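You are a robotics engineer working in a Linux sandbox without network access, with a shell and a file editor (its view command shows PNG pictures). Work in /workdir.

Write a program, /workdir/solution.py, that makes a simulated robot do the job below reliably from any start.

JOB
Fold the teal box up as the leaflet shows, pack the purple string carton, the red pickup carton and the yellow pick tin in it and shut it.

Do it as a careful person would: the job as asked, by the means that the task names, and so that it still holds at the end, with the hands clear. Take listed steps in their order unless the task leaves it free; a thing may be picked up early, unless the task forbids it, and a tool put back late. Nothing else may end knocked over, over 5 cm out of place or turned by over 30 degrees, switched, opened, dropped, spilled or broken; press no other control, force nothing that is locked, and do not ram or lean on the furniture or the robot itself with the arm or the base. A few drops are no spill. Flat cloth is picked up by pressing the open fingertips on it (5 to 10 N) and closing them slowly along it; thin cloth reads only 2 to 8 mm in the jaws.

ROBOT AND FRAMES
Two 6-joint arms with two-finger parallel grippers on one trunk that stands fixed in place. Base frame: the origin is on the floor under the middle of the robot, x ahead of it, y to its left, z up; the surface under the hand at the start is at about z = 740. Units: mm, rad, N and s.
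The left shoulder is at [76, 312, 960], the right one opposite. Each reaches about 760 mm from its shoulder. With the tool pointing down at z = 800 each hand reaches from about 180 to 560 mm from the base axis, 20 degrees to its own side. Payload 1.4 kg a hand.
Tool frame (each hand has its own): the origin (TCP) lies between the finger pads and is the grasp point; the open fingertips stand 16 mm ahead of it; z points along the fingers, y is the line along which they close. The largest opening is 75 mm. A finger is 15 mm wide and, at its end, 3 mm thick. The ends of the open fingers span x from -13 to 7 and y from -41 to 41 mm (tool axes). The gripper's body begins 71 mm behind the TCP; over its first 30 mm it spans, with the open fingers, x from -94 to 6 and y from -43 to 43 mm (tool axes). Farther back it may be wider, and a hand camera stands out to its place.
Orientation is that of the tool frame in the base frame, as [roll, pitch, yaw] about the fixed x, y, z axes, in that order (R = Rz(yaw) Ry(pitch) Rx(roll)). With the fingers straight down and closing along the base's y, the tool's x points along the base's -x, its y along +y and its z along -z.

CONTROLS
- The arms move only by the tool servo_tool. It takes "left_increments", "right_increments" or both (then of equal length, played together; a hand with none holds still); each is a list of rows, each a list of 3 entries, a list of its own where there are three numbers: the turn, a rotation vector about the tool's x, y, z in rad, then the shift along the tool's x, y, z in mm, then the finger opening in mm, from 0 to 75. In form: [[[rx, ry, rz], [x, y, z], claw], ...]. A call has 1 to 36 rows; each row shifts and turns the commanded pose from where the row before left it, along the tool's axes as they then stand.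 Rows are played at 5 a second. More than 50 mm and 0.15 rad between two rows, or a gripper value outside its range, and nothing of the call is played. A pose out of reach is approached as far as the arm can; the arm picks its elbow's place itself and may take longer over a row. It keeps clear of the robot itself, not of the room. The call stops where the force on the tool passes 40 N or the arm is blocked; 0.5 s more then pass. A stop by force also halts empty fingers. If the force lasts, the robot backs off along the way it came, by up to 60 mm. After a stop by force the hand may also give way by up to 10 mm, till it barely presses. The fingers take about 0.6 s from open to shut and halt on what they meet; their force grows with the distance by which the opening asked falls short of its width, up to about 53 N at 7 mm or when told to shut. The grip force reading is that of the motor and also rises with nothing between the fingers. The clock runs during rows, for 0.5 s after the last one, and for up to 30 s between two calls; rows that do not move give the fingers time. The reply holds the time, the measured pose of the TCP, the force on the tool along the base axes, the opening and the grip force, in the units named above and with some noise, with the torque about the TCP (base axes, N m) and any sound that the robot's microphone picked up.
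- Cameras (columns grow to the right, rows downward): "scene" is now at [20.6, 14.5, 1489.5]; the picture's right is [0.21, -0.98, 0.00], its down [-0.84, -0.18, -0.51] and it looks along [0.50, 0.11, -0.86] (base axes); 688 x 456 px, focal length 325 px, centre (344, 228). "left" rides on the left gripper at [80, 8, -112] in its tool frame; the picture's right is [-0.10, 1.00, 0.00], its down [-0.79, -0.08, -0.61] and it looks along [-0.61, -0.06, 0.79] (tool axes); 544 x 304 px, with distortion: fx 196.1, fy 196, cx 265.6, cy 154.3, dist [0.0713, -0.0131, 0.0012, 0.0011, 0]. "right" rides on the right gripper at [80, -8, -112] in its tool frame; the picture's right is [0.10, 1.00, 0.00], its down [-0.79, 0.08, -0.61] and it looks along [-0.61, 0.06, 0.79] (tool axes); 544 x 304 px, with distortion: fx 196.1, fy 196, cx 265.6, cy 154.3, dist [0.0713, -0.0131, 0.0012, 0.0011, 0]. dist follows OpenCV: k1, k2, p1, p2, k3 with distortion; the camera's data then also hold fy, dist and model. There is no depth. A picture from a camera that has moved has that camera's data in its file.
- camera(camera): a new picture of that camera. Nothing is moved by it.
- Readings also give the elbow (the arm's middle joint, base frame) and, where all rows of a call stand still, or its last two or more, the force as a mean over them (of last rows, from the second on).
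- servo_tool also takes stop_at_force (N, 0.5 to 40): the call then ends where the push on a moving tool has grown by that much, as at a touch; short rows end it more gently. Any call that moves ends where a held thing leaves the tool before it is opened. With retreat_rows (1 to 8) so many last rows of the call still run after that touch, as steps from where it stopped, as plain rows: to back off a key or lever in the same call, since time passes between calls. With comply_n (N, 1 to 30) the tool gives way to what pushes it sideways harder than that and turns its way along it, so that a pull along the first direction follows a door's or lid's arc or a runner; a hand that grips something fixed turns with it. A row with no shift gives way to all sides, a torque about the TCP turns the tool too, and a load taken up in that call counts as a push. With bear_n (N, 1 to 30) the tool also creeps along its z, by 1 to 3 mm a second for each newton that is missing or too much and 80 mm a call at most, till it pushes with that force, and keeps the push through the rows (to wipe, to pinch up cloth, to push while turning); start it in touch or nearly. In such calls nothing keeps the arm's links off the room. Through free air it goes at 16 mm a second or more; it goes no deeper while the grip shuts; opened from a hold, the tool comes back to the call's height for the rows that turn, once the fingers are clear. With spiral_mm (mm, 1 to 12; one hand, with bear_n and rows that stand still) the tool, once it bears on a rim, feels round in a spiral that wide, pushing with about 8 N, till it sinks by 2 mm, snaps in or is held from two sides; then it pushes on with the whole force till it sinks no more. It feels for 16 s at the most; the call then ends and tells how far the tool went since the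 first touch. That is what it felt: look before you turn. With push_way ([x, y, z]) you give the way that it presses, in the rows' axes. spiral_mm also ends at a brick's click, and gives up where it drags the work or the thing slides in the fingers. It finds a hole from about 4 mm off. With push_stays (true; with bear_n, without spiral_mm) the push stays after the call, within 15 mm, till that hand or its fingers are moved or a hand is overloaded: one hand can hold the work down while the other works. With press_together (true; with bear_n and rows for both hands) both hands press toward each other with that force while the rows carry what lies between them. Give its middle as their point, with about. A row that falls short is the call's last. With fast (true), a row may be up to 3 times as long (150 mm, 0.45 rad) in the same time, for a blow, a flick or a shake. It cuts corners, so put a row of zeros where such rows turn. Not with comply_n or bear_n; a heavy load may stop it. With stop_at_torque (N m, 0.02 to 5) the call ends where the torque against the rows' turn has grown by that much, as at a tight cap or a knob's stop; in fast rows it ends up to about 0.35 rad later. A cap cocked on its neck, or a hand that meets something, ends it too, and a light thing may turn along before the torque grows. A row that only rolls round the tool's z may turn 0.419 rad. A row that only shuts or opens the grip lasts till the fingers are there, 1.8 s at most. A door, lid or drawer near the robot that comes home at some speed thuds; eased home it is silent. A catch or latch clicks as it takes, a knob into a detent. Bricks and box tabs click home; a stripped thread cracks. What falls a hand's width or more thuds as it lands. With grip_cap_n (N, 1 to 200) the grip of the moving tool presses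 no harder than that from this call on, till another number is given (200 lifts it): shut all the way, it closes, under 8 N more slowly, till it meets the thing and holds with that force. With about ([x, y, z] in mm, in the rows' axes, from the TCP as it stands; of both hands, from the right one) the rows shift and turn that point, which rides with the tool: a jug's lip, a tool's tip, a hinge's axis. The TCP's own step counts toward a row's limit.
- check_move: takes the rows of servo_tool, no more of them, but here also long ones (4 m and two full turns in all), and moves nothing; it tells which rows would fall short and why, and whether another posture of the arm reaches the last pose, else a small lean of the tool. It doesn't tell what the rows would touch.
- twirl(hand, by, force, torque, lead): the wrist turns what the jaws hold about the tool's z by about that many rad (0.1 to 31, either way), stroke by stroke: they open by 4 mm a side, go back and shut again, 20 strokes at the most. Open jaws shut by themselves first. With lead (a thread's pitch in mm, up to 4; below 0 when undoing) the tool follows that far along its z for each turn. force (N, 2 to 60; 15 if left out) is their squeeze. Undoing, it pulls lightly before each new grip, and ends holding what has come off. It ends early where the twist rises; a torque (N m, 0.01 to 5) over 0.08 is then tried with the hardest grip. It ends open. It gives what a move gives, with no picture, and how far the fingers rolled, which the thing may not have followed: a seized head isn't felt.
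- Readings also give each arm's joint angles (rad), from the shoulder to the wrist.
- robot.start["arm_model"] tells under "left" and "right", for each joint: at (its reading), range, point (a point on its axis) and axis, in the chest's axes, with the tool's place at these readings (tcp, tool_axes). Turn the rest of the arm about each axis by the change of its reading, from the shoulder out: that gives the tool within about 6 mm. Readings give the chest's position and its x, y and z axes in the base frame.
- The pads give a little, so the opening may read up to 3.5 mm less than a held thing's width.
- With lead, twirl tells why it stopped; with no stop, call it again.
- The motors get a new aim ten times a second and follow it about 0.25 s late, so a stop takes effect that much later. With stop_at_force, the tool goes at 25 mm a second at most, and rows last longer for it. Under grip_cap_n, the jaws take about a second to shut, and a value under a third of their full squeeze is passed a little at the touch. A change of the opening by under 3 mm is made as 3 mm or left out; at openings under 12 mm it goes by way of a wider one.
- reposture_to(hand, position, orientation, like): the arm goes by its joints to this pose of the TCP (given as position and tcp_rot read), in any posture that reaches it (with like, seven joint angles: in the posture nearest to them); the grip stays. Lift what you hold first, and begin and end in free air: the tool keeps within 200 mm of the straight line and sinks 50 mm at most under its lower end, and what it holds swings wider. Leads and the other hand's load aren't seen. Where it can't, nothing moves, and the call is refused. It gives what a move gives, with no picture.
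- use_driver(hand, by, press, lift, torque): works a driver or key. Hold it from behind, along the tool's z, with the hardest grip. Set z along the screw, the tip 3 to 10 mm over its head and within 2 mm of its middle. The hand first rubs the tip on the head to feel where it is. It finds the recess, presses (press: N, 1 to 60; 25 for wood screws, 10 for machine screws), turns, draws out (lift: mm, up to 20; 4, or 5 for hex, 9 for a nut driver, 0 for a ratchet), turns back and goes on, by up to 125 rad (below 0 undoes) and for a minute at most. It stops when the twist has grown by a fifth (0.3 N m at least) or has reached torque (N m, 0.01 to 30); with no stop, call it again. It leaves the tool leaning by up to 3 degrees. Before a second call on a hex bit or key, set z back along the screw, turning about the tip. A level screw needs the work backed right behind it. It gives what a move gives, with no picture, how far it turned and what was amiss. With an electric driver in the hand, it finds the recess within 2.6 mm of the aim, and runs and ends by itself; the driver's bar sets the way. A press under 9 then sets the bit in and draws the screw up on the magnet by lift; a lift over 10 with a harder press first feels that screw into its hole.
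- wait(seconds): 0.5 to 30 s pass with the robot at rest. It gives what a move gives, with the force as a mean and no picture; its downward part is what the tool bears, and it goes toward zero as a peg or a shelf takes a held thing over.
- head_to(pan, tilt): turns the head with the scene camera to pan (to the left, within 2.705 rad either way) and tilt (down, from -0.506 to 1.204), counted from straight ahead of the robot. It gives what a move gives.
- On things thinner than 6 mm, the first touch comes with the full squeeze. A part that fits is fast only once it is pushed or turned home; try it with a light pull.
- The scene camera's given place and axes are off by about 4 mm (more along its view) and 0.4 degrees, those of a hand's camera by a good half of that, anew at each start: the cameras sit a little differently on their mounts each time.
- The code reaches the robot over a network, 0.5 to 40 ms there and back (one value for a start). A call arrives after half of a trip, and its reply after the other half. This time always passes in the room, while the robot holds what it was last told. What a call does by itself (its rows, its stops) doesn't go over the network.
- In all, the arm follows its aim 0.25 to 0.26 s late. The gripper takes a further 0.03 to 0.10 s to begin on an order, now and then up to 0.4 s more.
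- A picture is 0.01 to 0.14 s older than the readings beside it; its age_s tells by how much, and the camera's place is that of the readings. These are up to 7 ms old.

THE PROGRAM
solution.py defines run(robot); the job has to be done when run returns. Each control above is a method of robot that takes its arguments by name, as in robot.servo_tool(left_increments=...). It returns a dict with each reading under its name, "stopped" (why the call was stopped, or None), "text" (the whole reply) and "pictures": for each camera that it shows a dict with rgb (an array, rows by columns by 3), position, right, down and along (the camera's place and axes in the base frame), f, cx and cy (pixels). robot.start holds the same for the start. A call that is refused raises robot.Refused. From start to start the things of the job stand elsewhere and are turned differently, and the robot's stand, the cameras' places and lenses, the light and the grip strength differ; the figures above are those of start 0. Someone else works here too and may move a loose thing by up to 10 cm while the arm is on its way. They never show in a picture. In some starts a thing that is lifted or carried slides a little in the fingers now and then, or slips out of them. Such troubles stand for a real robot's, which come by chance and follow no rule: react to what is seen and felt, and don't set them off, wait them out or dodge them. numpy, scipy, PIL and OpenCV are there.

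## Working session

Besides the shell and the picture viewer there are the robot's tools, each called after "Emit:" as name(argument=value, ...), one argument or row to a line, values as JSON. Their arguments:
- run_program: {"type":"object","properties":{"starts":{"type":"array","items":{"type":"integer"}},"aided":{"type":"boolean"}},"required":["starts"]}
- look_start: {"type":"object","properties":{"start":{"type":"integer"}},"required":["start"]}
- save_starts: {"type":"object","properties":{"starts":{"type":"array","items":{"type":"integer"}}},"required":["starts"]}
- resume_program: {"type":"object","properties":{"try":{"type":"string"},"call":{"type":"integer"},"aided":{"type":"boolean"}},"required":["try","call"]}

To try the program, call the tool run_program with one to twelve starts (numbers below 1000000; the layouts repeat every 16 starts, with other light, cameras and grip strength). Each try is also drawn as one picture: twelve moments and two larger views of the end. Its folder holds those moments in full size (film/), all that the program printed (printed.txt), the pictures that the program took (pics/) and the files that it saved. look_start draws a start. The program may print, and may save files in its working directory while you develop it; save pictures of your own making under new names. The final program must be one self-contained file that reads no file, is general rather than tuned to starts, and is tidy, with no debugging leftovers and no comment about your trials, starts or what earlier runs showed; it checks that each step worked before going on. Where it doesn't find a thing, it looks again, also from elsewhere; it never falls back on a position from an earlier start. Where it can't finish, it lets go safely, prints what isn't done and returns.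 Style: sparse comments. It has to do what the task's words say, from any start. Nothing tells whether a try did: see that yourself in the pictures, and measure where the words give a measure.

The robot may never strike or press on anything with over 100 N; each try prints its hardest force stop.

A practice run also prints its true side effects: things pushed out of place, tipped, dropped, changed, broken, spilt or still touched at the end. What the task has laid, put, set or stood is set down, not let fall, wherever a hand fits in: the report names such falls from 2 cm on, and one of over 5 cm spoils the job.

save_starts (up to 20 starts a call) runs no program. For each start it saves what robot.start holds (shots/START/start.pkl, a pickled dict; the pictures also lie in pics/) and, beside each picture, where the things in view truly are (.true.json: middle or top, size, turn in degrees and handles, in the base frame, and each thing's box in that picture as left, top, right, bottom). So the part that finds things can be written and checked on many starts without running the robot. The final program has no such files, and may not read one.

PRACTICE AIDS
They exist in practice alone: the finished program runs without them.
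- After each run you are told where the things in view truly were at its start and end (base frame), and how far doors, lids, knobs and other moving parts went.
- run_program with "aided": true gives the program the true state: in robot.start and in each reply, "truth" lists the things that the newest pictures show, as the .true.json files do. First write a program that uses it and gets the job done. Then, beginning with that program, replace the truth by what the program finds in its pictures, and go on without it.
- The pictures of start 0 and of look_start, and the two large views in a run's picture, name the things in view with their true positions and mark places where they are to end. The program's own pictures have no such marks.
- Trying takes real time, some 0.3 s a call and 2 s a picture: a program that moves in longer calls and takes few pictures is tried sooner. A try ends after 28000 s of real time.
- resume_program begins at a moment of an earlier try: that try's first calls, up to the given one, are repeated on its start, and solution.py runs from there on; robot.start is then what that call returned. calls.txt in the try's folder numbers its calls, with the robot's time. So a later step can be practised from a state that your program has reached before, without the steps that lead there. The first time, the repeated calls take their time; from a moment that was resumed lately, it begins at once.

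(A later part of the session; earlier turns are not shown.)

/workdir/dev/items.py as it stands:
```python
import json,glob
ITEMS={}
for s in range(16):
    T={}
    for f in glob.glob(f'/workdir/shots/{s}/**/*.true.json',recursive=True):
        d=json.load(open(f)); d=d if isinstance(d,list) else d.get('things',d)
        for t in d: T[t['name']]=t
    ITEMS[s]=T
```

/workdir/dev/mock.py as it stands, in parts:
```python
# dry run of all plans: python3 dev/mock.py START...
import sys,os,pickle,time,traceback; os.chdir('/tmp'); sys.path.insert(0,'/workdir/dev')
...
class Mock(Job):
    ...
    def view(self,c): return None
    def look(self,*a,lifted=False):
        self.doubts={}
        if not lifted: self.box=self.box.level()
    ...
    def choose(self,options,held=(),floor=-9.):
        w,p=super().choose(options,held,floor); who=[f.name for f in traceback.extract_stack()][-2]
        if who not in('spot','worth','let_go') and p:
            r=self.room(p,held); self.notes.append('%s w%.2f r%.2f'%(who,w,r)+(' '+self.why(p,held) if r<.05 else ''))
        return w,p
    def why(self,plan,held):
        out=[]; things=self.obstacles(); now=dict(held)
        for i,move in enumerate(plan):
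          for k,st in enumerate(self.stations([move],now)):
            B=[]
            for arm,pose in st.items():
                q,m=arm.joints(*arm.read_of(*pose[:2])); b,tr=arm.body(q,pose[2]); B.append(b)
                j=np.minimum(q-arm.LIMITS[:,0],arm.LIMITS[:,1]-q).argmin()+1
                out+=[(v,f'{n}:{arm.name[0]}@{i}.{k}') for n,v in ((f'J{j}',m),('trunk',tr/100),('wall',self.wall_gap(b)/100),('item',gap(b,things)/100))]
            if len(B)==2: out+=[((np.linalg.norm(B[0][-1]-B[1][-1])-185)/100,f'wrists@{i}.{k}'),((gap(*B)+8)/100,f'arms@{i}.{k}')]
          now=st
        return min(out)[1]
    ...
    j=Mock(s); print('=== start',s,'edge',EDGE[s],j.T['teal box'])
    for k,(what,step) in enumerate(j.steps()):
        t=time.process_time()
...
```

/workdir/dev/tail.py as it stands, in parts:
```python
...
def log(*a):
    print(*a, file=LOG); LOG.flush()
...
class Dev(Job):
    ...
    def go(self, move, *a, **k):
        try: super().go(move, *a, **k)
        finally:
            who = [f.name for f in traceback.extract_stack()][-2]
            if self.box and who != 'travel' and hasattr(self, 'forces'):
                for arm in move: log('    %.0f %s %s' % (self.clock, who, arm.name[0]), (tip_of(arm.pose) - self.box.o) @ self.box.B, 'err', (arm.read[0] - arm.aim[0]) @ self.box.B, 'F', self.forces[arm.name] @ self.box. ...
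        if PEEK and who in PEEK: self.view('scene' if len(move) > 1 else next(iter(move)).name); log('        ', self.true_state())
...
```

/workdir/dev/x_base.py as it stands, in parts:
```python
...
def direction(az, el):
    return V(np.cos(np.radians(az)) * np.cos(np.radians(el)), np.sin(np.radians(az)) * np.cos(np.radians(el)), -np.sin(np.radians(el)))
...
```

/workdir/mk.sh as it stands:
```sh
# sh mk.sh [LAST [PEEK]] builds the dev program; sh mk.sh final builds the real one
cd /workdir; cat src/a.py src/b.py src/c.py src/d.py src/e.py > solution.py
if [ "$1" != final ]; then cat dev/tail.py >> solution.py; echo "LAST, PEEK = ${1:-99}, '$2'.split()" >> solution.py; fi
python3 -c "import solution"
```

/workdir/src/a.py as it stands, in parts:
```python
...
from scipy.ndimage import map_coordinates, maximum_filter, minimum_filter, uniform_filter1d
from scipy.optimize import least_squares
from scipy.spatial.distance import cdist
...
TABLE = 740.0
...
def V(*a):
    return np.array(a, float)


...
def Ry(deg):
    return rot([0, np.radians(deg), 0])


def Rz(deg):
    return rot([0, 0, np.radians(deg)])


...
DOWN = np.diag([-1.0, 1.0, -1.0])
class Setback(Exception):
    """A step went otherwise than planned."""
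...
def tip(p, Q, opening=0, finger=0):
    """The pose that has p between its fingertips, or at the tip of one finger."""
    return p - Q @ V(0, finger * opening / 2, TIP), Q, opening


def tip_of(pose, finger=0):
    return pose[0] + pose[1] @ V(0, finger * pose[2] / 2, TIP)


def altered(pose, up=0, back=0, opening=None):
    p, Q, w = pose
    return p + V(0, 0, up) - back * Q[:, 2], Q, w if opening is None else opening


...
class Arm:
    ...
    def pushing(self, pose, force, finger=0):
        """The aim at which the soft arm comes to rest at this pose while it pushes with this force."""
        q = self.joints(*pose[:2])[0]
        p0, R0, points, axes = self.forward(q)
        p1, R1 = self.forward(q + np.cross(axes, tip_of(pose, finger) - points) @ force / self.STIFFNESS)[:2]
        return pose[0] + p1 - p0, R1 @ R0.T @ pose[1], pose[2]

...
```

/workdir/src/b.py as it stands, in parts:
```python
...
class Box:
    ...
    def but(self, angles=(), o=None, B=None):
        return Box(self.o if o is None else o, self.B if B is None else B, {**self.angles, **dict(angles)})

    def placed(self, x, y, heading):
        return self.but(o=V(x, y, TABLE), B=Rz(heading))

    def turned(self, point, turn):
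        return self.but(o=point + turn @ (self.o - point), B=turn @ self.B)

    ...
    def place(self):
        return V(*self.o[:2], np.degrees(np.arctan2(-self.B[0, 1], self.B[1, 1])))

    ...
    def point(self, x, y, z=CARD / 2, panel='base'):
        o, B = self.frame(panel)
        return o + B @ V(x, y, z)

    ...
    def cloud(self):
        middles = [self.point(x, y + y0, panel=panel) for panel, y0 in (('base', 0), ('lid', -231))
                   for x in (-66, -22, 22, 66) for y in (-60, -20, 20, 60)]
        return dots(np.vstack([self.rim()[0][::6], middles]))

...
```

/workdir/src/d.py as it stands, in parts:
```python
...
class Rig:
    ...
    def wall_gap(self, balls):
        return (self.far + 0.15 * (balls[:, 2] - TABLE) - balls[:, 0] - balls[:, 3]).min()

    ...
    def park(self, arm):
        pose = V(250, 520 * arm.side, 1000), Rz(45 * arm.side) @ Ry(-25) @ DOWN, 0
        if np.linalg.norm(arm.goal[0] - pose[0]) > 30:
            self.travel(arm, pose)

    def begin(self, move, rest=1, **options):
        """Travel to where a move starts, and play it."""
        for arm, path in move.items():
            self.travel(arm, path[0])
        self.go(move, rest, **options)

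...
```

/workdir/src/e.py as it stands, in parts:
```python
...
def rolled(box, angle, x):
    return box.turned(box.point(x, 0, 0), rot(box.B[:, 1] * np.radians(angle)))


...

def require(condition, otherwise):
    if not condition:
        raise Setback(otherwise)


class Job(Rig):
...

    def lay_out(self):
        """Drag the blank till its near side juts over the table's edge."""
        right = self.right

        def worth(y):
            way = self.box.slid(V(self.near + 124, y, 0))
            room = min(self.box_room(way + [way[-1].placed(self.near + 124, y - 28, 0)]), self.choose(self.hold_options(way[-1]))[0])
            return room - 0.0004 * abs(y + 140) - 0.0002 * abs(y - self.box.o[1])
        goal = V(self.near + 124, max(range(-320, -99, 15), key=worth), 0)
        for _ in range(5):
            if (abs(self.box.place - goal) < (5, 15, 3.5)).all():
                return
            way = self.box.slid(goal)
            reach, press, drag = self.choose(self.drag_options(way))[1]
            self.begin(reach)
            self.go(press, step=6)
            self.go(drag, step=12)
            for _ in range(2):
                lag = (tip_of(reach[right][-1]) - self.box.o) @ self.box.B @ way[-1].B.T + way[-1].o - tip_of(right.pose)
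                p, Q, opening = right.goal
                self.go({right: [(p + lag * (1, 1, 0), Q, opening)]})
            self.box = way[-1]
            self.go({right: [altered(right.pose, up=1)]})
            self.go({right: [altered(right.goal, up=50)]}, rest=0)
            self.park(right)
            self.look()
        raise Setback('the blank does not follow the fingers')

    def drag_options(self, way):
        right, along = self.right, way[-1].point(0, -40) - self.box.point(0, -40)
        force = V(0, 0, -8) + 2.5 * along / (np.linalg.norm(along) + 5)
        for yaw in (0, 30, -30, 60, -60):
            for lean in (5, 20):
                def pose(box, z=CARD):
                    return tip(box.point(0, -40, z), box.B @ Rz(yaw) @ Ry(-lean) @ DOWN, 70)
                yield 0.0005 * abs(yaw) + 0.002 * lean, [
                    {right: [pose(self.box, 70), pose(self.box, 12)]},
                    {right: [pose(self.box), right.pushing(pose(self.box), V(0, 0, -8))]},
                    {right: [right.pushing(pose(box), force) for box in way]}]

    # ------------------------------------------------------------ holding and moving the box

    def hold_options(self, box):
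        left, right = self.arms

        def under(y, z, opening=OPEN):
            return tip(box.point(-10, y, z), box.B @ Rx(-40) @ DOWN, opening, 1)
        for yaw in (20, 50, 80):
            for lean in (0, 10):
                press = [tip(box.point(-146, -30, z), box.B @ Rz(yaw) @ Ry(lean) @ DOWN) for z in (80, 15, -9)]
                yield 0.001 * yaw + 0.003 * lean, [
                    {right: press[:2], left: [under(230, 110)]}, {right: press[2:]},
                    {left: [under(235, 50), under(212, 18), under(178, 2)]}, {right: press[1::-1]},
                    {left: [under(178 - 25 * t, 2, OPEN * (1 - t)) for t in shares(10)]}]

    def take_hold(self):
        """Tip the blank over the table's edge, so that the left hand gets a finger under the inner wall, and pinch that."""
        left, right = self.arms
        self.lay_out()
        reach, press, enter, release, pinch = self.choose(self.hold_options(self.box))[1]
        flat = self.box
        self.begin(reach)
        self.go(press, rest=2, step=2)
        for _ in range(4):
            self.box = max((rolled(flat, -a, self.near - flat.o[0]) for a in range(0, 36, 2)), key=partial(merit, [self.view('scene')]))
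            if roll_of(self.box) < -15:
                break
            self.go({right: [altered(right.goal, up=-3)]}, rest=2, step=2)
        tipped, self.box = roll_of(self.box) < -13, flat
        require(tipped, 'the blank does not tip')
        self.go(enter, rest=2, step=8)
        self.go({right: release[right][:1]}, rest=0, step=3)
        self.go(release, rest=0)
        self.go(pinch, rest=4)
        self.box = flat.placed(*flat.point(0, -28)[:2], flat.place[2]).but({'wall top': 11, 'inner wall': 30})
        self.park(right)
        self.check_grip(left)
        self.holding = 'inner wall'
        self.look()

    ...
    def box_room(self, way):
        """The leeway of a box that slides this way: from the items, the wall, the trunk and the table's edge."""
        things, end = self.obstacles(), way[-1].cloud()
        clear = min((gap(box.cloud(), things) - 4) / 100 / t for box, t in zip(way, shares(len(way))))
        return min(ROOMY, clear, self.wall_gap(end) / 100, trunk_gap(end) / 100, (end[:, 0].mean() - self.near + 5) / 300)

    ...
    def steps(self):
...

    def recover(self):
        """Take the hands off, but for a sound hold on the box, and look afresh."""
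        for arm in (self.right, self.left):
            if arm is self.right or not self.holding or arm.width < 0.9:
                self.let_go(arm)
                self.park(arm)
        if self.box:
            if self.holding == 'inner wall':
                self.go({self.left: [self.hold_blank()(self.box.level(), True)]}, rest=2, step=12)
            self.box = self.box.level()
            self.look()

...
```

```bash
cd /workdir && python3 - <<'EOF'
s=open('src/e.py').read()
a=s.index('    def lay_out(self):'); b=s.index('    # ------------------------------------------------------------ holding and moving the box')
s=s[:a]+'''    def lay_out(self):
        """Push the blank by its edges till its near side juts over the table's edge."""
        right = self.right
        for _ in range(12):
            def worth(y):
                box = self.box.placed(self.near + 124, y, 0)
                room = min(self.box_room([box]), self.box_room([box.placed(self.near + 124, y - 28, 0)]), self.choose(self.hold_options(box))[0])
                return min(room, 0.1) - 0.0006 * abs(y - self.box.o[1])
            goal = self.box.placed(self.near + 124, max(self.box.o[1] + np.arange(-140, 141, 10), key=worth), 0)
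            if (abs(self.box.place - goal.place) < (7, 12, 4.5)).all():
                return
            way, (reach, press, push) = self.plan_nudge(goal)
            self.begin(reach)
            self.go(press, step=6)
            self.go(push, step=12)
            for _ in range(2):
                lag = (tip_of(push[right][-1]) - tip_of(right.pose)) * (1, 1, 0)
                self.go({right: [(right.goal[0] + 0.9 * lag, *right.goal[1:])]})
            self.box = way[-1]
            self.go({right: [altered(right.pose, up=4), altered(right.pose, up=50)]}, rest=0)
            self.park(right)
            self.look()
        raise Setback('the blank does not go where it is pushed')

    def plan_nudge(self, goal):
        """Split the blank's way to the goal into pushes, and plan the longest that the hand can make."""
        box, nudges, weights = self.box, list(NUDGES), V(1 / 3, 1 / 8, 1 / 1.5)
        turn = goal.place[2] - box.place[2]
        wanted = V(*((goal.point(*CENTRE) - box.point(*CENTRE)) @ box.B @ Rz(turn / 2))[:2], turn)
        while nudges:
            lengths = nnls(np.array([(*(twist(nudge) * weights), 0.015) for nudge in nudges]).T, V(*(wanted * weights), 0))[0]
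            nudge, length = nudges.pop(lengths.argmax()), min(lengths.max(), 60)
            way = nudged(box, nudge, length)
            worth, plan = self.choose(self.nudge_options(nudge, way), floor=-0.03)
            if plan and length > 1 and min(self.wall_gap(b.cloud()) for b in way) > min(0, self.wall_gap(box.cloud()) - 2):
                return way, plan
        raise Setback('the blank cannot be pushed')

    def nudge_options(self, nudge, way):
        right, (x, y, u, v) = self.right, nudge
        reach = [box.point(x - off * u, y - off * v)[0] - self.near for box, off in ((self.box, 14), (way[-1], 0))]
        if min(reach) < 8 and max(reach) > -10:
            return
        for spin in ((90, -90) if u else (0,)):
            for lean in ((0, 15, 30, 40) if u <= 0 else (0, -15)):
                def pose(box, off=3, z=0):
                    Q = box.B @ Ry(-lean) @ Rz(spin) @ DOWN
                    return tip(box.point(x - off * u, y - off * v, z) - 7 * Q[:, 0] * bool(lean and v), Q)
                yield 0.001 * abs(lean - 10), [
                    {right: [pose(self.box, 12, 70), pose(self.box, 12, 12)]},
                    {right: [right.pushing(pose(self.box, 12), V(0, 0, -2.5))]},
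                    {right: [right.pushing(pose(box), V(0, 0, -2.5)) for box in [self.box] + way]}]

'''+s[b:]
s=s.replace('''def require(condition''','''# Pushes at the flat blank's edge: place and direction. It turns about the centre of its friction as it slides.
NUDGES = ([(s * x, y, -s, 0) for s in (1, -1) for x, y in ((153, 112), (155, -70), (142, -270))]
          + [(x, y, 0, -np.sign(y)) for x, y in ((126, 147.7), (-126, 147.7), (0, 203), (132, -147.7), (-132, -147.7))])
CENTRE, GYRATION = (0, -73), 180


def twist(nudge):
    x, y, u, v = nudge
    return V(u, v, np.degrees((x - CENTRE[0]) * v - (y - CENTRE[1]) * u) / GYRATION ** 2)


def nudged(box, nudge, length, n=5):
    u, v, turn = twist(nudge) * length / n
    way = [box]
    for _ in range(n):
        box = box.turned(box.point(*CENTRE), Rz(turn))
        box = box.but(o=box.o + box.B @ Rz(-turn / 2) @ V(u, v, 0))
        way.append(box)
    return way[1:]


def require(condition''')
s=s.replace('''        for yaw in (20, 50, 80):
            for lean in (0, 10):
                press = [tip(box.point(-146, -30, z), box.B @ Rz(yaw) @ Ry(lean) @ DOWN) for z in (80, 15, -9)]
                yield 0.001 * yaw + 0.003 * lean, [''','''        for yaw in (20, 50, 90):
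            for lean in (0, 12, 25, 35):
                press = [tip(box.point(-146, -30, z), box.B @ Ry(lean) @ Rz(yaw) @ DOWN) for z in (45, 15, -9)]
                yield 0.0005 * yaw + 0.002 * lean, [''')
s=s.replace('''            self.box = max((rolled(flat, -a, self.near - flat.o[0]) for a in range(0, 36, 2)), key=partial(merit, [self.view('scene')]))''','''            self.box = max((flat.turned(V(self.near, 0, TABLE), Ry(-a)) for a in range(0, 36, 2)), key=partial(merit, [self.view('scene')]))''')
s=s.replace('''            for _ in range(2):
                lag = (tip_of(push[right][-1]) - tip_of(right.pose)) * (1, 1, 0)
''','''            for _ in range(2):
                lag = (tip_of(end[right][0]) - tip_of(right.pose)) * (1, 1, 0)
''').replace("way, (reach, press, push) = self.plan_nudge(goal)","way, (reach, press, push, end) = self.plan_nudge(goal)").replace("for box in [self.box] + way]}]","for box in [self.box] + way]}, {right: [pose(way[-1])]}]")
open('src/e.py','w').write(s)
s=open('src/a.py').read().replace('import least_squares','import least_squares, nnls'); open('src/a.py','w').write(s)
s=open('dev/mock.py').read()
s=s.replace("not in('spot','worth','let_go')","not in('spot','worth','let_go','lock_front_wall')").replace("for k,(what,step) in enumerate(j.steps()):","for k,(what,step) in list(enumerate(j.steps()))[:int(os.environ.get('LAST',99))]:")
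s=s.replace("    def why(","""    def plan_nudge(self,goal):
        way,p=super().plan_nudge(goal); self.notes[-1:]=['%s'%(way[-1].place.round(),)]; return way,p
    def why(""")
open('dev/mock.py','w').write(s)
s=open('dev/tail.py').read()
s=s.replace("    def recover(self):","""    def plan_nudge(self, goal):
        way, p = super().plan_nudge(goal); log('  nudge', self.box.place, '->', way[-1].place, 'goal', goal.place); return way, p
    def recover(self):""")
open('dev/tail.py','w').write(s)
EOF
grep -E "^===|FAIL|@" /tmp/mock.txt | cut -c1-150; LAST=6 timeout 550 python3 dev/mock.py 0 1 2 3 4 5 6 7 8 9 10 11 12 13 14 15 | cut -c1-260
```

```text
=== start 0 edge 300 [ 500. -110.  166.]
=== start 2 edge 250 [ 418. -189.  163.]
=== start 3 edge 200 [ 361. -186.  174.]
5 take hold of the blank | 54s cpu 1 | [ 324. -168.   -0.] take_hold w-0.27 r-0.22 trunk:r@1.0; take_hold right margin 0.63 trunk -22; take_hold right
=== start 4 edge 300 [ 490. -215.  159.]
14 fold the front wall | 320s cpu 5 | [ 392. -230.  -10.] spot [ 392. -230.  -10.] 5.0s; arrange w-0.06 r-0.06 item:l@4.0
=== start 5 edge 250 [ 392. -227. -180.]
14 fold the front wall | 312s cpu 5 | [ 352. -260.  -10.] spot [ 352. -260.  -10.] 4.8s; arrange w0.05 r0.05 item:l@4.0
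=== start 6 edge 200 [ 343. -217. -172.]
5 take hold of the blank | 51s cpu 1 | [ 324. -168.   -0.] take_hold w-0.27 r-0.22 trunk:r@1.0; take_hold right margin 0.63 trunk -22; take_hold right
22 pack the purple string | 541s cpu 0 | [ 405. -120.  -20.] pack w-0.39 r-0.23 wall:l@0.2; pack w-0.39 r-0.23 wall:l@0.2
=== start 7 edge 250 [412. -72. 179.]
=== start 8 edge 350 [ 491. -193. -165.]
7 set the near side upri | 111s cpu 2 | [ 365. -165.   -0.] spot [ 365. -165.    0.] 1.4s; arrange w0.03 r0.03 item:l@0.0
9 set the far side uprig | 162s cpu 0 | [ 386. -165.   -0.] spot None 0.1s; arrange w0.03 r0.03 item:l@0.0
=== start 9 edge 300 [497. -84. 176.]
=== start 10 edge 300 [467. -90. 157.]
=== start 11 edge 250 [ 463. -275.  178.]
15 lock the front wall | 368s cpu 0 | [ 332. -260.  -10.] lock_front_wall w0.03 r0.03 trunk:l@0.1; lock_front_wall left margin 0.32 trunk -16; lock_fr
=== start 12 edge 250 [ 385. -103.  175.]
=== start 13 edge 250 [ 426. -109.  176.]
24 pack the yellow pick t | 589s cpu 0 | [ 405. -120.  -20.] pack w-0.03 r0.04 wall:l@0.2; pack w-0.03 r0.04 wall:l@0.2
=== start 14 edge 250 [ 467. -186.  176.]
=== start 15 edge 300 [ 472. -116.  174.]
=== start 0 edge 300 [ 500. -110.  166.]
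2 lay the blank out | 74s cpu 5 | [ 424. -125.   -0.] [444. -96. -14.]; [ 430. -125.   -7.]; [ 436. -126.   -3.]; [ 424. -125.   -0.]
5 take hold of the blank | 102s cpu 1 | [ 424. -153.   -0.] take_hold w0.18 r0.20
=== start 1 edge 300 [ 424. -125. -177.]
5 take hold of the blank | 34s cpu 1 | [ 425. -153.    3.] take_hold w0.07 r0.08
=== start 2 edge 250 [ 418. -189.  163.]
2 lay the blank out | 73s cpu 8 | [ 374. -200.   -0.] [ 376. -180.   -7.]; [ 374. -199.   -7.]; [ 382. -200.   -2.]; [ 374. -200.   -0.]
5 take hold of the blank | 100s cpu 2 | [ 374. -228.   -0.] take_hold w0.10 r0.15
=== start 3 edge 200 [ 361. -186.  174.]
2 lay the blank out | 25s cpu 3 | [ 326. -185.    2.] [ 326. -185.    2.]
5 take hold of the blank | 53s cpu 2 | [ 327. -213.    2.] take_hold w0.07 r0.16
=== start 4 edge 300 [ 490. -215.  159.]
2 lay the blank out | 42s cpu 4 | [ 425. -257.   -1.] [ 463. -260.  -10.]; [ 425. -257.   -1.]
5 take hold of the blank | 68s cpu 1 | [ 425. -285.   -1.] take_hold w0.18 r0.20
=== start 5 edge 250 [ 392. -227. -180.]
2 lay the blank out | 46s cpu 5 | [ 377. -263.   -3.] [ 400. -265.   -8.]; [ 377. -263.   -3.]
5 take hold of the blank | 72s cpu 2 | [ 376. -291.   -3.] take_hold w0.14 r0.20
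=== start 6 edge 200 [ 343. -217. -172.]
2 lay the blank out | 20s cpu 3 | [ 329. -218.   -1.] [ 329. -218.   -1.]
5 take hold of the blank | 48s cpu 2 | [ 328. -246.   -1.] take_hold w0.09 r0.19
=== start 7 edge 250 [412. -72. 179.]
2 lay the blank out | 45s cpu 4 | [378. -94.   4.] [370. -75.   9.]; [378. -94.   4.]
5 take hold of the blank | 72s cpu 2 | [ 380. -122.    4.] take_hold w0.09 r0.14
=== start 8 edge 350 [ 491. -193. -165.]
2 lay the blank out | 27s cpu 2 | [ 470. -196.    1.] [ 470. -196.    1.]
5 take hold of the blank | 54s cpu 1 | [ 470. -224.    1.] take_hold w0.19 r0.20
=== start 9 edge 300 [497. -84. 176.]
2 lay the blank out | 47s cpu 3 | [424. -88.   0.] [439. -87.  10.]; travel right margin 0.01 trunk 117; begin right margin 0.01 trunk 333; lay_out right margin 0.01 trunk 327; lay_out right margin 0.01 trunk 244; [424. -88.   0.]
5 take hold of the blank | 75s cpu 1 | [ 424. -116.    0.] take_hold w0.17 r0.20
=== start 10 edge 300 [467. -90. 157.]
2 lay the blank out | 61s cpu 4 | [ 424. -137.   -0.] [ 437. -137.  -11.]; [ 446. -138.   -5.]; [ 424. -137.   -0.]
5 take hold of the blank | 89s cpu 1 | [ 424. -165.   -0.] take_hold w0.18 r0.20
=== start 11 edge 250 [ 463. -275.  178.]
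2 lay the blank out | 45s cpu 4 | [ 375. -284.   -0.] [ 396. -282.   14.]; [ 375. -284.   -0.]
5 take hold of the blank | 70s cpu 2 | [ 375. -312.   -0.] take_hold w0.14 r0.20
=== start 12 edge 250 [ 385. -103.  175.]
2 lay the blank out | 25s cpu 3 | [ 371. -102.   -2.] [ 371. -102.   -2.]
5 take hold of the blank | 52s cpu 1 | [ 370. -130.   -2.] take_hold w0.14 r0.20
=== start 13 edge 250 [ 426. -109.  176.]
2 lay the blank out | 62s cpu 6 | [ 377. -140.   -1.] [ 370. -111.    9.]; [ 381. -140.    2.]; [ 377. -140.   -1.]
5 take hold of the blank | 89s cpu 2 | [ 376. -168.   -1.] take_hold w0.12 r0.17
=== start 14 edge 250 [ 467. -186.  176.]
2 lay the blank out | 41s cpu 4 | [ 374. -194.    0.] [ 394. -192.   13.]; [ 374. -194.    0.]
5 take hold of the blank | 68s cpu 1 | [ 374. -222.    0.] take_hold w0.14 r0.20
=== start 15 edge 300 [ 472. -116.  174.]
2 lay the blank out | 47s cpu 3 | [ 428. -146.   -0.] [ 417. -116.    7.]; travel right margin 0.01 trunk 117; begin right margin 0.01 trunk 310; lay_out right margin 0.01 trunk 303; lay_out right margin 0.01 trunk 227; [ 428. -146.   -0.]
5 take hold of the blank | 74s cpu 1 | [ 428. -174.   -0.] take_hold w0.15 r0.17
```

```bash
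cd /workdir && sh mk.sh 10
```

```text
(no output)
```

Emit:
run_program(
  starts=[0,3,11],
  aided=true,
)

```text
start 0: the program ran to its end; ended at 378 s after 157 calls; force stops 0; side effects: order box inner is still touched; picture: runs/071_start0/film.png
truly, at the start (base frame, mm): teal box middle [500.0, -110.0, 741.0], turned 166.0 degrees; purple string carton middle [521.0, 194.0, 750.0], turned 102.0 degrees; teal box inside top [500.0, -112.0, 743.0], turned 166.0 degrees; red pickup carton middle [395.0, 247.0, 753.0], turned 86.0 degrees; yellow pick tin middle [615.0, 166.0, 749.0], turned 29.0 degrees; teal box right side middle [376.0, -79.0, 741.0], turned to 0.0 degrees (shut 90.0, open 0.0); teal box right back ear middle [348.0, -193.0, 741.0], turned to 0.0 degrees (shut 90.0, open 0.0); teal box right front ear middle [405.0, 35.0, 741.0], turned to -0.0 degrees (shut 90.0, open 0.0); teal box back wall middle [472.0, -225.0, 741.0], turned to -0.0 degrees (shut 90.0, open 0.0); teal box right lid wing middle [329.0, -310.0, 741.0], turned to 0.0 degrees (shut 90.0, open 0.0); teal box front wall middle [529.0, 4.0, 741.0], turned to -0.0 degrees (shut 90.0, open 0.0); teal box wall top middle [536.0, 33.0, 741.0], turned to -0.0 degrees (shut 90.0, open 0.0); teal box inner wall middle [543.0, 62.0, 741.0], turned to -0.0 degrees (shut 90.0, open 0.0); teal box lid middle [444.0, -335.0, 741.0], turned to 0.0 degrees (shut 90.0, open 0.0); teal box left side middle [625.0, -141.0, 741.0], turned to 0.0 degrees (shut 90.0, open 0.0); teal box left back ear middle [596.0, -255.0, 741.0], turned to 0.0 degrees (shut 90.0, open 0.0)
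truly, at the end (base frame, mm): teal box middle [371.0, -197.0, 742.0], turned 172.0 degrees; purple string carton middle [521.0, 194.0, 750.0], turned 102.0 degrees; teal box inside top [371.0, -199.0, 743.0], turned 172.0 degrees; red pickup carton middle [395.0, 247.0, 753.0], turned 86.0 degrees; yellow pick tin middle [615.0, 166.0, 749.0], turned 29.0 degrees; teal box inner wall middle [395.0, -28.0, 760.0], turned to 33.2 degrees (shut 90.0, open 0.0); teal box wall top middle [392.0, -50.0, 742.0], turned to 8.4 degrees (shut 90.0, open 0.0); teal box left side middle [472.0, -211.0, 768.0], turned to 89.1 degrees (shut 90.0, open 0.0); teal box front wall middle [388.0, -80.0, 741.0], turned to -0.0 degrees (shut 90.0, open 0.0); teal box right front ear middle [280.0, -66.0, 768.0], turned to -11.7 degrees (shut 90.0, open 0.0); teal box left back ear middle [465.0, -328.0, 768.0], turned to -17.6 degrees (shut 90.0, open 0.0); teal box left front ear middle [497.0, -97.0, 768.0], turned to -17.3 degrees (shut 90.0, open 0.0); teal box back wall middle [355.0, -314.0, 742.0], turned to -0.1 degrees (shut 90.0, open 0.0); teal box right side middle [269.0, -182.0, 768.0], turned to 86.5 degrees (shut 90.0, open 0.0); teal box right back ear middle [247.0, -297.0, 768.0], turned to -11.9 degrees (shut 90.0, open 0.0); teal box left lid wing middle [455.0, -446.0, 742.0], turned to 0.9 degrees (shut 90.0, open 0.0)
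truly, parts that move: teal box right side turns from 90 (shut) to 0 (open) degrees: 0 at the start, -5.1 to 147 on the way, 86.5 at the end; teal box right back ear turns from 90 (shut) to 0 (open) degrees: 0 at the start, -26.4 to 2.1 on the way, -11.9 at the end; teal box right front ear turns from 90 (shut) to 0 (open) degrees: -0 at the start, -26.1 to 0.4 on the way, -11.7 at the end; teal box back wall turns from 90 (shut) to 0 (open) degrees: -0 at the start, -0.4 to 2.2 on the way, -0.1 at the end; teal box right lid wing turns from 90 (shut) to 0 (open) degrees: 0 at the start, -0.9 to 0 on the way, -0 at the end; teal box front wall turns from 90 (shut) to 0 (open) degrees: -0 at the start, -0.4 to 8 on the way, -0 at the end; teal box wall top turns from 90 (shut) to 0 (open) degrees: -0 at the start, -0 to 13.9 on the way, 8.4 at the end; teal box inner wall turns from 90 (shut) to 0 (open) degrees: -0 at the start, -0 to 33.4 on the way, 33.2 at the end

start 3: the program ran to its end; ended at 260 s after 125 calls; force stops 0; side effects: order box right side is still touched; order box is still touched; picture: runs/071_start3/film.png
truly, at the start (base frame, mm): teal box middle [361.0, -186.0, 741.0], turned 174.0 degrees; purple string carton middle [429.0, 146.0, 750.0], turned 104.0 degrees; teal box inside top [361.0, -188.0, 743.0], turned 174.0 degrees; red pickup carton middle [255.0, 42.0, 753.0], turned 66.0 degrees; yellow pick tin middle [274.0, 173.0, 749.0], turned 62.0 degrees; teal box right side middle [234.0, -173.0, 741.0], turned to 0.0 degrees (shut 90.0, open 0.0); teal box front wall middle [373.0, -68.0, 741.0], turned to -0.0 degrees (shut 90.0, open 0.0); teal box right front ear middle [246.0, -56.0, 741.0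], turned to -0.0 degrees (shut 90.0, open 0.0); teal box wall top middle [377.0, -39.0, 741.0], turned to -0.0 degrees (shut 90.0, open 0.0); teal box inner wall middle [380.0, -9.0, 741.0], turned to -0.0 degrees (shut 90.0, open 0.0); teal box back wall middle [349.0, -304.0, 741.0], turned to -0.0 degrees (shut 90.0, open 0.0); teal box right back ear middle [222.0, -290.0, 741.0], turned to 0.0 degrees (shut 90.0, open 0.0); teal box left side middle [489.0, -199.0, 741.0], turned to 0.0 degrees (shut 90.0, open 0.0); teal box left front ear middle [501.0, -82.0, 741.0], turned to -0.0 degrees (shut 90.0, open 0.0); teal box left back ear middle [476.0, -316.0, 741.0], turned to 0.0 degrees (shut 90.0, open 0.0); teal box lid middle [337.0, -416.0, 741.0], turned to 0.0 degrees (shut 90.0, open 0.0)
truly, at the end (base frame, mm): teal box middle [326.0, -192.0, 743.0], turned -177.0 degrees; purple string carton middle [429.0, 146.0, 750.0], turned 104.0 degrees; teal box inside top [327.0, -194.0, 744.0], turned -177.0 degrees; red pickup carton middle [229.0, 51.0, 753.0], turned 46.0 degrees; yellow pick tin middle [274.0, 173.0, 749.0], turned 62.0 degrees; teal box right side middle [198.0, -198.0, 741.0], turned to -4.8 degrees (shut 90.0, open 0.0); teal box right back ear middle [204.0, -315.0, 742.0], turned to 0.2 degrees (shut 90.0, open 0.0); teal box inner wall middle [318.0, -15.0, 742.0], turned to 0.0 degrees (shut 90.0, open 0.0); teal box right front ear middle [193.0, -81.0, 741.0], turned to 0.2 degrees (shut 90.0, open 0.0); teal box wall top middle [320.0, -44.0, 742.0], turned to 0.0 degrees (shut 90.0, open 0.0); teal box front wall middle [321.0, -74.0, 742.0], turned to 0.2 degrees (shut 90.0, open 0.0); teal box back wall middle [332.0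, -310.0, 743.0], turned to -0.4 degrees (shut 90.0, open 0.0); teal box right lid wing middle [220.0, -432.0, 743.0], turned to 0.0 degrees (shut 90.0, open 0.0); teal box left front ear middle [449.0, -69.0, 742.0], turned to 0.2 degrees (shut 90.0, open 0.0); teal box lid middle [337.0, -423.0, 743.0], turned to 0.0 degrees (shut 90.0, open 0.0); teal box left side middle [454.0, -186.0, 742.0], turned to 0.5 degrees (shut 90.0, open 0.0)
truly, parts that move: teal box right side turns from 90 (shut) to 0 (open) degrees: 0 at the start, -7.5 to 0 on the way, -4.8 at the end; teal box front wall turns from 90 (shut) to 0 (open) degrees: -0 at the start, -0.4 to 0.2 on the way, 0.2 at the end; teal box right front ear turns from 90 (shut) to 0 (open) degrees: -0 at the start, -0 to 0.2 on the way, 0.2 at the end; teal box wall top turns from 90 (shut) to 0 (open) degrees: -0 at the start, -0 to -0 on the way, 0 at the end; teal box inner wall turns from 90 (shut) to 0 (open) degrees: -0 at the start, -0 to -0 on the way, 0 at the end; teal box back wall turns from 90 (shut) to 0 (open) degrees: -0 at the start, -1 to -0 on the way, -0.4 at the end; teal box right back ear turns from 90 (shut) to 0 (open) degrees: 0 at the start, 0 to 0.2 on the way, 0.2 at the end; teal box left side turns from 90 (shut) to 0 (open) degrees: 0 at the start, 0 to 0.5 on the way, 0.5 at the end
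gave up at take hold of the blank the blank does not tip

start 11: the program ran to its end; ended at 415 s after 155 calls; force stops 0; side effects: order box inner is still touched; picture: runs/071_start11/film.png
truly, at the start (base frame, mm): teal box middle [463.0, -275.0, 741.0], turned 178.0 degrees; purple string carton middle [480.0, 65.0, 750.0], turned 57.0 degrees; teal box inside top [463.0, -277.0, 743.0], turned 178.0 degrees; red pickup carton middle [326.0, 52.0, 753.0], turned 90.0 degrees; yellow pick tin middle [589.0, -2.0, 749.0], turned 166.0 degrees; teal box right side middle [335.0, -270.0, 741.0], turned to 0.0 degrees (shut 90.0, open 0.0); teal box right front ear middle [340.0, -152.0, 741.0], turned to -0.0 degrees (shut 90.0, open 0.0); caddy middle [450.0, 290.0, 756.0], turned -90.0 degrees; teal box right back ear middle [330.0, -387.0, 741.0], turned to 0.0 degrees (shut 90.0, open 0.0); teal box front wall middle [468.0, -157.0, 741.0], turned to -0.0 degrees (shut 90.0, open 0.0); teal box wall top middle [469.0, -127.0, 741.0], turned to -0.0 degrees (shut 90.0, open 0.0); teal box inner wall middle [470.0, -98.0, 741.0], turned to -0.0 degrees (shut 90.0, open 0.0); teal box back wall middle [458.0, -393.0, 741.0], turned to -0.0 degrees (shut 90.0, open 0.0); teal box right lid wing middle [335.0, -505.0, 741.0], turned to 0.0 degrees (shut 90.0, open 0.0); teal box left side middle [591.0, -280.0, 741.0], turned to 0.0 degrees (shut 90.0, open 0.0); teal box left front ear middle [595.0, -163.0, 741.0], turned to -0.0 degrees (shut 90.0, open 0.0)
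truly, at the end (base frame, mm): teal box middle [382.0, -232.0, 741.0], turned 168.0 degrees; purple string carton middle [480.0, 65.0, 750.0], turned 57.0 degrees; teal box inside top [382.0, -234.0, 743.0], turned 168.0 degrees; red pickup carton middle [326.0, 52.0, 753.0], turned 90.0 degrees; yellow pick tin middle [589.0, -2.0, 749.0], turned 166.0 degrees; teal box inner wall middle [417.0, -65.0, 760.0], turned to 34.3 degrees (shut 90.0, open 0.0); teal box wall top middle [412.0, -87.0, 742.0], turned to 8.0 degrees (shut 90.0, open 0.0); teal box front wall middle [406.0, -116.0, 741.0], turned to -0.0 degrees (shut 90.0, open 0.0); teal box left side middle [482.0, -253.0, 768.0], turned to 89.1 degrees (shut 90.0, open 0.0); teal box left back ear middle [467.0, -368.0, 768.0], turned to -17.9 degrees (shut 90.0, open 0.0); teal box right front ear middle [300.0, -95.0, 768.0], turned to -9.7 degrees (shut 90.0, open 0.0); teal box left front ear middle [514.0, -141.0, 768.0], turned to -17.6 degrees (shut 90.0, open 0.0); teal box back wall middle [358.0, -348.0, 741.0], turned to -0.0 degrees (shut 90.0, open 0.0); teal box right side middle [281.0, -211.0, 768.0], turned to 87.5 degrees (shut 90.0, open 0.0); teal box left lid wing middle [449.0, -486.0, 742.0], turned to 0.9 degrees (shut 90.0, open 0.0); teal box right back ear middle [251.0, -324.0, 768.0], turned to -13.0 degrees (shut 90.0, open 0.0)
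truly, parts that move: teal box right side turns from 90 (shut) to 0 (open) degrees: 0 at the start, -4.2 to 148 on the way, 87.5 at the end; teal box right front ear turns from 90 (shut) to 0 (open) degrees: -0 at the start, -27.8 to 0.4 on the way, -9.7 at the end; teal box right back ear turns from 90 (shut) to 0 (open) degrees: 0 at the start, -27.9 to 2 on the way, -13 at the end; teal box front wall turns from 90 (shut) to 0 (open) degrees: -0 at the start, -0 to 8.7 on the way, -0 at the end; teal box wall top turns from 90 (shut) to 0 (open) degrees: -0 at the start, -0 to 13.8 on the way, 8 at the end; teal box inner wall turns from 90 (shut) to 0 (open) degrees: -0 at the start, -0 to 36.1 on the way, 34.3 at the end; teal box back wall turns from 90 (shut) to 0 (open) degrees: -0 at the start, -2.6 to 1.4 on the way, -0 at the end; teal box right lid wing turns from 90 (shut) to 0 (open) degrees: 0 at the start, 0 to 0 on the way, 0 at the end
```

```bash
cd /workdir; for s in 0 3 11; do echo == $s; grep -v "^    [0-9]" runs/071_start$s/log.txt | grep -v "choose plan_nudge" | cut -c1-210 | head -70; done
```

```text
== 0
STEP 0 find the box | call 0 clock 0.0 real 0
  table 299 686 [ 499.7 -108.5  -14.1] {'pur': array([521. , 195.2, 101.9]), 'red': array([393.4, 249.1,  85.7]), 'yel': array([614.7, 167.1,  33. ])} T[[ 500. -110.  741.] -14 tilt 0] 
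STEP 1 calibrate the right arm | call 4 clock 7.9 real 9
  look #7 37s trust 0.92 [ 499.8 -108.5  -14.1] roll -0  | T[[ 500. -110.  741.] -14 tilt 0] 
STEP 2 lay the blank out | call 18 clock 36.8 real 46
  nudge [ 499.8 -108.5  -14.1] -> [443.  -94.4 -13.8] goal [ 423.  -108.5   -0. ]
  look #8 54s trust 0.89 [447.3 -92.4 -15.2] roll -0  | T[[448. -94. 742.] -15 tilt 0] 
  nudge [447.3 -92.4 -15.2] -> [ 430.8 -124.4   -7.5] goal [423.  -92.4  -0. ]
  look #9 74s trust 0.89 [ 438.8 -123.9   -8.4] roll -0  | T[[ 439. -126.  742.] -8 tilt 0] 
  nudge [ 438.8 -123.9   -8.4] -> [ 418.2 -121.7   -3.6] goal [ 423.  -123.9   -0. ]
  look #10 93s trust 0.88 [ 417.5 -121.    -4.4] roll -0  | T[[ 417. -123.  742.] -4 tilt 0] 
STEP 3 calibrate the right arm | call 45 clock 93.4 real 119
  look #14 114s trust 0.87 [ 417.5 -121.    -4.4] roll -0  | T[[ 417. -123.  742.] -4 tilt 0] 
STEP 4 calibrate the left arm | call 53 clock 113.8 real 141
  look #23 169s trust 0.87 [ 417.5 -120.9   -4.4] roll -0  | T[[ 417. -123.  742.] -4 tilt 0] 
STEP 5 take hold of the blank | call 73 clock 168.8 real 203
  choose take_hold worth 0.18 room 0.20
  SETBACK Setback('the left hand has missed the card') ['take_hold', 'check_grip', 'require'] T[[ 413. -154.  742.] -5 tilt 0] wt=13 iw=16
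  RECOVER
  look #26 210s trust 0.75 [ 412.3 -153.5   -4.8] roll -0  | T[[ 412. -157.  742.] -4 tilt 0] iw=4
  nudge [ 412.3 -153.5   -4.8] -> [ 420.8 -153.9    0.5] goal [ 423.  -153.5   -0. ]
  look #27 226s trust 0.77 [ 420.6 -154.1    0.1] roll -0  | T[[ 420. -156.  742.] 0 tilt 0] iw=4
  choose take_hold worth 0.18 room 0.20
  look #30 257s trust 0.81 [ 417.3 -195.4   -0.8] roll -0  | T[[ 417. -198.  742.] -1 tilt 0] wt=9 iw=15
STEP 6 raise the near side | call 114 clock 257.2 real 326
  spot [ 425. -165.    0.] -> [ 425. -135.    0.] 0.7s
  choose raise_side worth 0.17 room 0.20
  look #31 262s trust 0.67 [ 429.4 -134.8   -2. ] roll 15  | T[[ 431. -136.  777.] -2 tilt 15] fs=4 fw=8 wt=14 iw=22
  choose raise_side worth 0.18 room 0.20
  look #32 272s trust 0.80 [ 436.8 -131.3   -0.7] roll 15 ns=27 | T[[ 438. -133.  775.] -1 tilt 15] fs=7 ns=27 fw=8 wt=12 iw=25
  look #33 282s trust 0.66 [ 428.2 -135.3   -0.6] roll -0 ns=66 | T[[ 430. -137.  742.] -1 tilt 0] ns=63 wt=12 iw=32
STEP 7 set the near side upright | call 125 clock 282.0 real 378
  spot [ 365. -165.    0.] -> [ 385. -135.  -10.] 0.9s
  look #35 291s trust 0.82 [ 395.9 -143.1   -8.1] roll -0  | T[[ 399. -146.  742.] -8 tilt 0] ns=62 wt=10 iw=33
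  choose arrange worth 0.12 room 0.13
  look #36 321s trust 0.75 [ 400.4 -144.9   -8.5] roll -0 ns=86 nfe=-12 nbe=-9 | T[[ 400. -147.  741.] -8 tilt 0] ns=87 nfe=-12 nbe=-12 wt=9 iw=33
STEP 8 raise the far side | call 136 clock 320.7 real 453
  spot [ 365. -165.    0.] -> [ 365. -165.  -10.] 1.5s
  choose raise_side worth 0.17 room 0.20
  look #38 334s trust 0.73 [ 343.3 -183.9   -6.3] roll -40  | T[[ 341. -185.  777.] -9 tilt 40] ns=87 nfe=-12 nbe=-12 wt=4 iw=28
  choose raise_side worth 0.16 room 0.20
  look #39 342s trust 0.79 [ 339.3 -183.5   -7.3] roll -39 fs=26 | T[[ 337. -184.  773.] -11 tilt 40] fs=28 ns=86 nfe=-12 nbe=-12 wt=5 iw=28
  look #40 352s trust 0.87 [ 366.6 -185.4   -7.9] roll -0 fs=67 | T[[ 366. -188.  742.] -8 tilt 0] fs=66 ns=86 nfe=-12 nbe=-12 wt=10 iw=33
STEP 9 set the far side upright | call 148 clock 352.0 real 515
  spot [ 390. -185.    0.] -> None 0.1s
  choose arrange worth 0.19 room 0.20
  look #42 378s trust 0.79 [ 370.9 -194.7   -8.3] roll -0 fs=88 ffe=-18 fbe=-19 | T[[ 371. -197.  742.] -8 tilt 0] fs=89 ns=86 ffe=-17 nfe=-12 fbe=-18 nbe=-12 wt=8 iw=33
END 10 | call 157 clock 377.5 T[[ 371. -197.  742.] -8 tilt 0] fs=89 ns=86 ffe=-17 nfe=-12 fbe=-18 nbe=-12 wt=8 iw=33
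== 3
STEP 0 find the box | call 0 clock 0.0 real 0
  table 202 590 [ 361.5 -181.1   -6.3] {'pur': array([431.2, 150.8, 103. ]), 'red': array([256. ,  45.8,  66.5]), 'yel': array([275.6, 178.4,  63.2])} T[[ 361. -186.  741.] -6 tilt 0] 
STEP 1 calibrate the right arm | call 4 clock 10.3 real 12
  look #7 38s trust 0.93 [ 361.6 -181.1   -6.3] roll -0  | T[[ 361. -186.  741.] -6 tilt 0] 
STEP 2 lay the blank out | call 18 clock 38.3 real 47
  nudge [ 361.6 -181.1   -6.3] -> [ 327.7 -179.7    1.5] goal [ 326.2 -181.1   -0. ]
  look #8 57s trust 0.77 [ 325.8 -181.9    0.4] roll -0  | T[[ 325. -187.  742.] 1 tilt 0] 
STEP 3 calibrate the right arm | call 27 clock 57.4 real 73
  look #12 80s trust 0.77 [ 325.9 -181.9    0.4] roll -0  | T[[ 325. -187.  742.] 1 tilt 0] 
STEP 4 calibrate the left arm | call 35 clock 79.9 real 99
  look #21 137s trust 0.77 [ 325.9 -181.9    0.4] roll -0  | T[[ 325. -187.  742.] 1 tilt 0] 
STEP 5 take hold of the blank | call 56 clock 136.6 real 162
  choose take_hold worth 0.10 room 0.19
  SETBACK Setback('the blank does not tip') ['take_hold', 'require'] T[[ 324. -187.  742.] 1 tilt 0] ns=-4
  RECOVER
  look #26 170s trust 0.76 [ 328.3 -186.     0.4] roll -0  | T[[ 328. -191.  742.] 1 tilt 0] 
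  choose take_hold worth 0.11 room 0.20
  SETBACK Setback('the blank does not tip') ['take_hold', 'require'] T[[ 324. -189.  743.] 2 tilt 1] ns=-6
  RECOVER
  look #31 204s trust 0.76 [ 325.8 -185.6    1.4] roll -0  | T[[ 325. -190.  742.] 2 tilt 0] 
  choose take_hold worth 0.10 room 0.20
  SETBACK Setback('the blank does not tip') ['take_hold', 'require'] T[[ 325. -190.  742.] 2 tilt 0] ns=-4
  RECOVER
  look #36 238s trust 0.78 [ 327.9 -187.9    2. ] roll -0  | T[[ 327. -193.  742.] 2 tilt 0] 
  choose take_hold worth 0.11 room 0.20
  SETBACK Setback('the blank does not tip') ['take_hold', 'require'] T[[ 326. -192.  743.] 3 tilt 0] ns=-5
GAVE UP the blank does not tip
== 11
STEP 0 find the box | call 0 clock 0.0 real 0
  table 251 634 [ 463.1 -274.5   -2.5] {'pur': array([481.8,  64. ,  57.2]), 'red': array([326.6,  52.1,  90.9]), 'yel': array([589.6,  -2.9, 162.5])} T[[ 463. -275.  741.] -2 tilt 0] 
STEP 1 calibrate the right arm | call 4 clock 6.5 real 8
  look #7 37s trust 0.93 [ 463.  -274.5   -2.5] roll -0  | T[[ 463. -275.  741.] -2 tilt 0] 
STEP 2 lay the blank out | call 18 clock 37.0 real 47
  nudge [ 463.  -274.5   -2.5] -> [ 402.7 -272.1   -2.2] goal [ 375.1 -274.5   -0. ]
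  look #8 56s trust 0.93 [ 403.8 -271.3   -2.4] roll -0  | T[[ 403. -272.  742.] -2 tilt 0] 
  nudge [ 403.8 -271.3   -2.4] -> [ 379.9 -271.4    3.1] goal [ 375.1 -271.3   -0. ]
  look #9 80s trust 0.92 [ 378.9 -272.5    2.3] roll -0  | T[[ 379. -273.  742.] 2 tilt 0] 
STEP 3 calibrate the right arm | call 36 clock 79.6 real 101
  look #13 101s trust 0.92 [ 378.8 -272.5    2.3] roll -0  | T[[ 379. -273.  742.] 2 tilt 0] 
STEP 4 calibrate the left arm | call 44 clock 100.8 real 124
  look #22 161s trust 0.92 [ 378.8 -272.5    2.3] roll -0  | T[[ 379. -273.  742.] 2 tilt 0] 
STEP 5 take hold of the blank | call 65 clock 161.0 real 190
  choose take_hold worth 0.15 room 0.20
  SETBACK Setback('the left hand has missed the card') ['take_hold', 'check_grip', 'require'] T[[ 376. -303.  741.] 2 tilt 0] fw=2 wt=14 iw=19
  RECOVER
  look #24 200s trust 0.78 [ 375.7 -309.5    1.5] roll -0  | T[[ 376. -311.  742.] 2 tilt 0] iw=7
  choose take_hold worth 0.15 room 0.20
  SETBACK Setback('the left hand has missed the card') ['take_hold', 'check_grip', 'require'] T[[ 370. -344.  741.] 1 tilt 0] wt=11 iw=19
  RECOVER
  look #26 244s trust 0.76 [ 369.5 -345.3    0.6] roll -0  | T[[ 370. -347.  741.] 1 tilt 0] iw=7
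  choose take_hold worth 0.15 room 0.20
  look #28 274s trust 0.83 [ 365.7 -383.2   -0.9] roll -0  | T[[ 366. -385.  741.] -1 tilt 0] wt=14 iw=28
STEP 6 raise the near side | call 110 clock 273.5 real 346
  spot [ 425. -165.    0.] -> [ 425. -195.    0.] 1.2s
  choose raise_side worth 0.14 room 0.17
  look #29 282s trust 0.79 [ 422.8 -199.7   -3. ] roll 16  | T[[ 424. -201.  781.] -3 tilt 16] fs=4 fw=5 wt=11 iw=29
  choose raise_side worth 0.12 room 0.18
  look #30 294s trust 0.78 [ 430.6 -197.4   -1.8] roll 15 ns=30 | T[[ 431. -199.  777.] -2 tilt 15] fs=5 ns=29 fw=9 wt=10 iw=27
  look #31 304s trust 0.72 [ 422.9 -200.4   -1.9] roll -0 ns=68 | T[[ 422. -201.  742.] -2 tilt 0] ns=65 wt=11 iw=34
STEP 7 set the near side upright | call 121 clock 303.8 real 408
  spot [ 365. -165.    0.] -> [ 365. -225.  -20.] 2.8s
  look #33 317s trust 0.85 [ 374.4 -231.4  -18.1] roll -0  | T[[ 374. -233.  742.] -18 tilt 0] ns=64 wt=10 iw=35
  choose arrange worth 0.13 room 0.13
  look #34 346s trust 0.76 [ 375.4 -232.9  -18.4] roll -0 ns=88 nfe=-12 nbe=-12 | T[[ 374. -234.  741.] -18 tilt 0] ns=88 nfe=-13 nbe=-13 wt=10 iw=35
STEP 8 raise the far side | call 132 clock 345.7 real 485
  spot [ 365. -165.    0.] -> None 3.0s
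  choose raise_side worth 0.13 room 0.20
  look #36 360s trust 0.67 [ 346.2 -227.6  -17.9] roll -41  | T[[ 345. -229.  808.] -18 tilt 41] ns=88 nfe=-8 nbe=-13 fw=3 wt=10 iw=33 bw=-2
  choose raise_side worth 0.16 room 0.20
  look #37 368s trust 0.78 [ 343.  -225.7  -18.8] roll -40 fs=33 | T[[ 341. -227.  806.] -20 tilt 40] fs=35 ns=88 nfe=-7 nbe=-13 fw=4 wt=10 iw=33 bw=-3
  look #38 377s trust 0.87 [ 373.8 -230.1  -18.6] roll -0 fs=66 | T[[ 372. -232.  742.] -18 tilt 0] fs=67 ns=88 nfe=-10 nbe=-13 wt=10 iw=36
STEP 9 set the far side upright | call 144 clock 377.4 real 544
  spot [ 390. -185.    0.] -> [ 390. -215.  -10.] 0.7s
  look #40 386s trust 0.85 [ 379.2 -230.5  -12.7] roll -0  | T[[ 378. -232.  742.] -12 tilt 0] fs=66 ns=88 nfe=-10 nbe=-13 wt=8 iw=35
  choose arrange worth 0.14 room 0.15
  look #41 415s trust 0.84 [ 383.9 -230.   -11.9] roll -0 fs=88 ffe=-18 fbe=-18 | T[[ 382. -232.  741.] -12 tilt 0] fs=89 ns=88 ffe=-18 nfe=-10 fbe=-18 nbe=-13 wt=8 iw=34
END 10 | call 155 clock 415.1 T[[ 382. -232.  741.] -12 tilt 0] fs=89 ns=88 ffe=-18 nfe=-10 fbe=-18 nbe=-13 wt=8 iw=34
```

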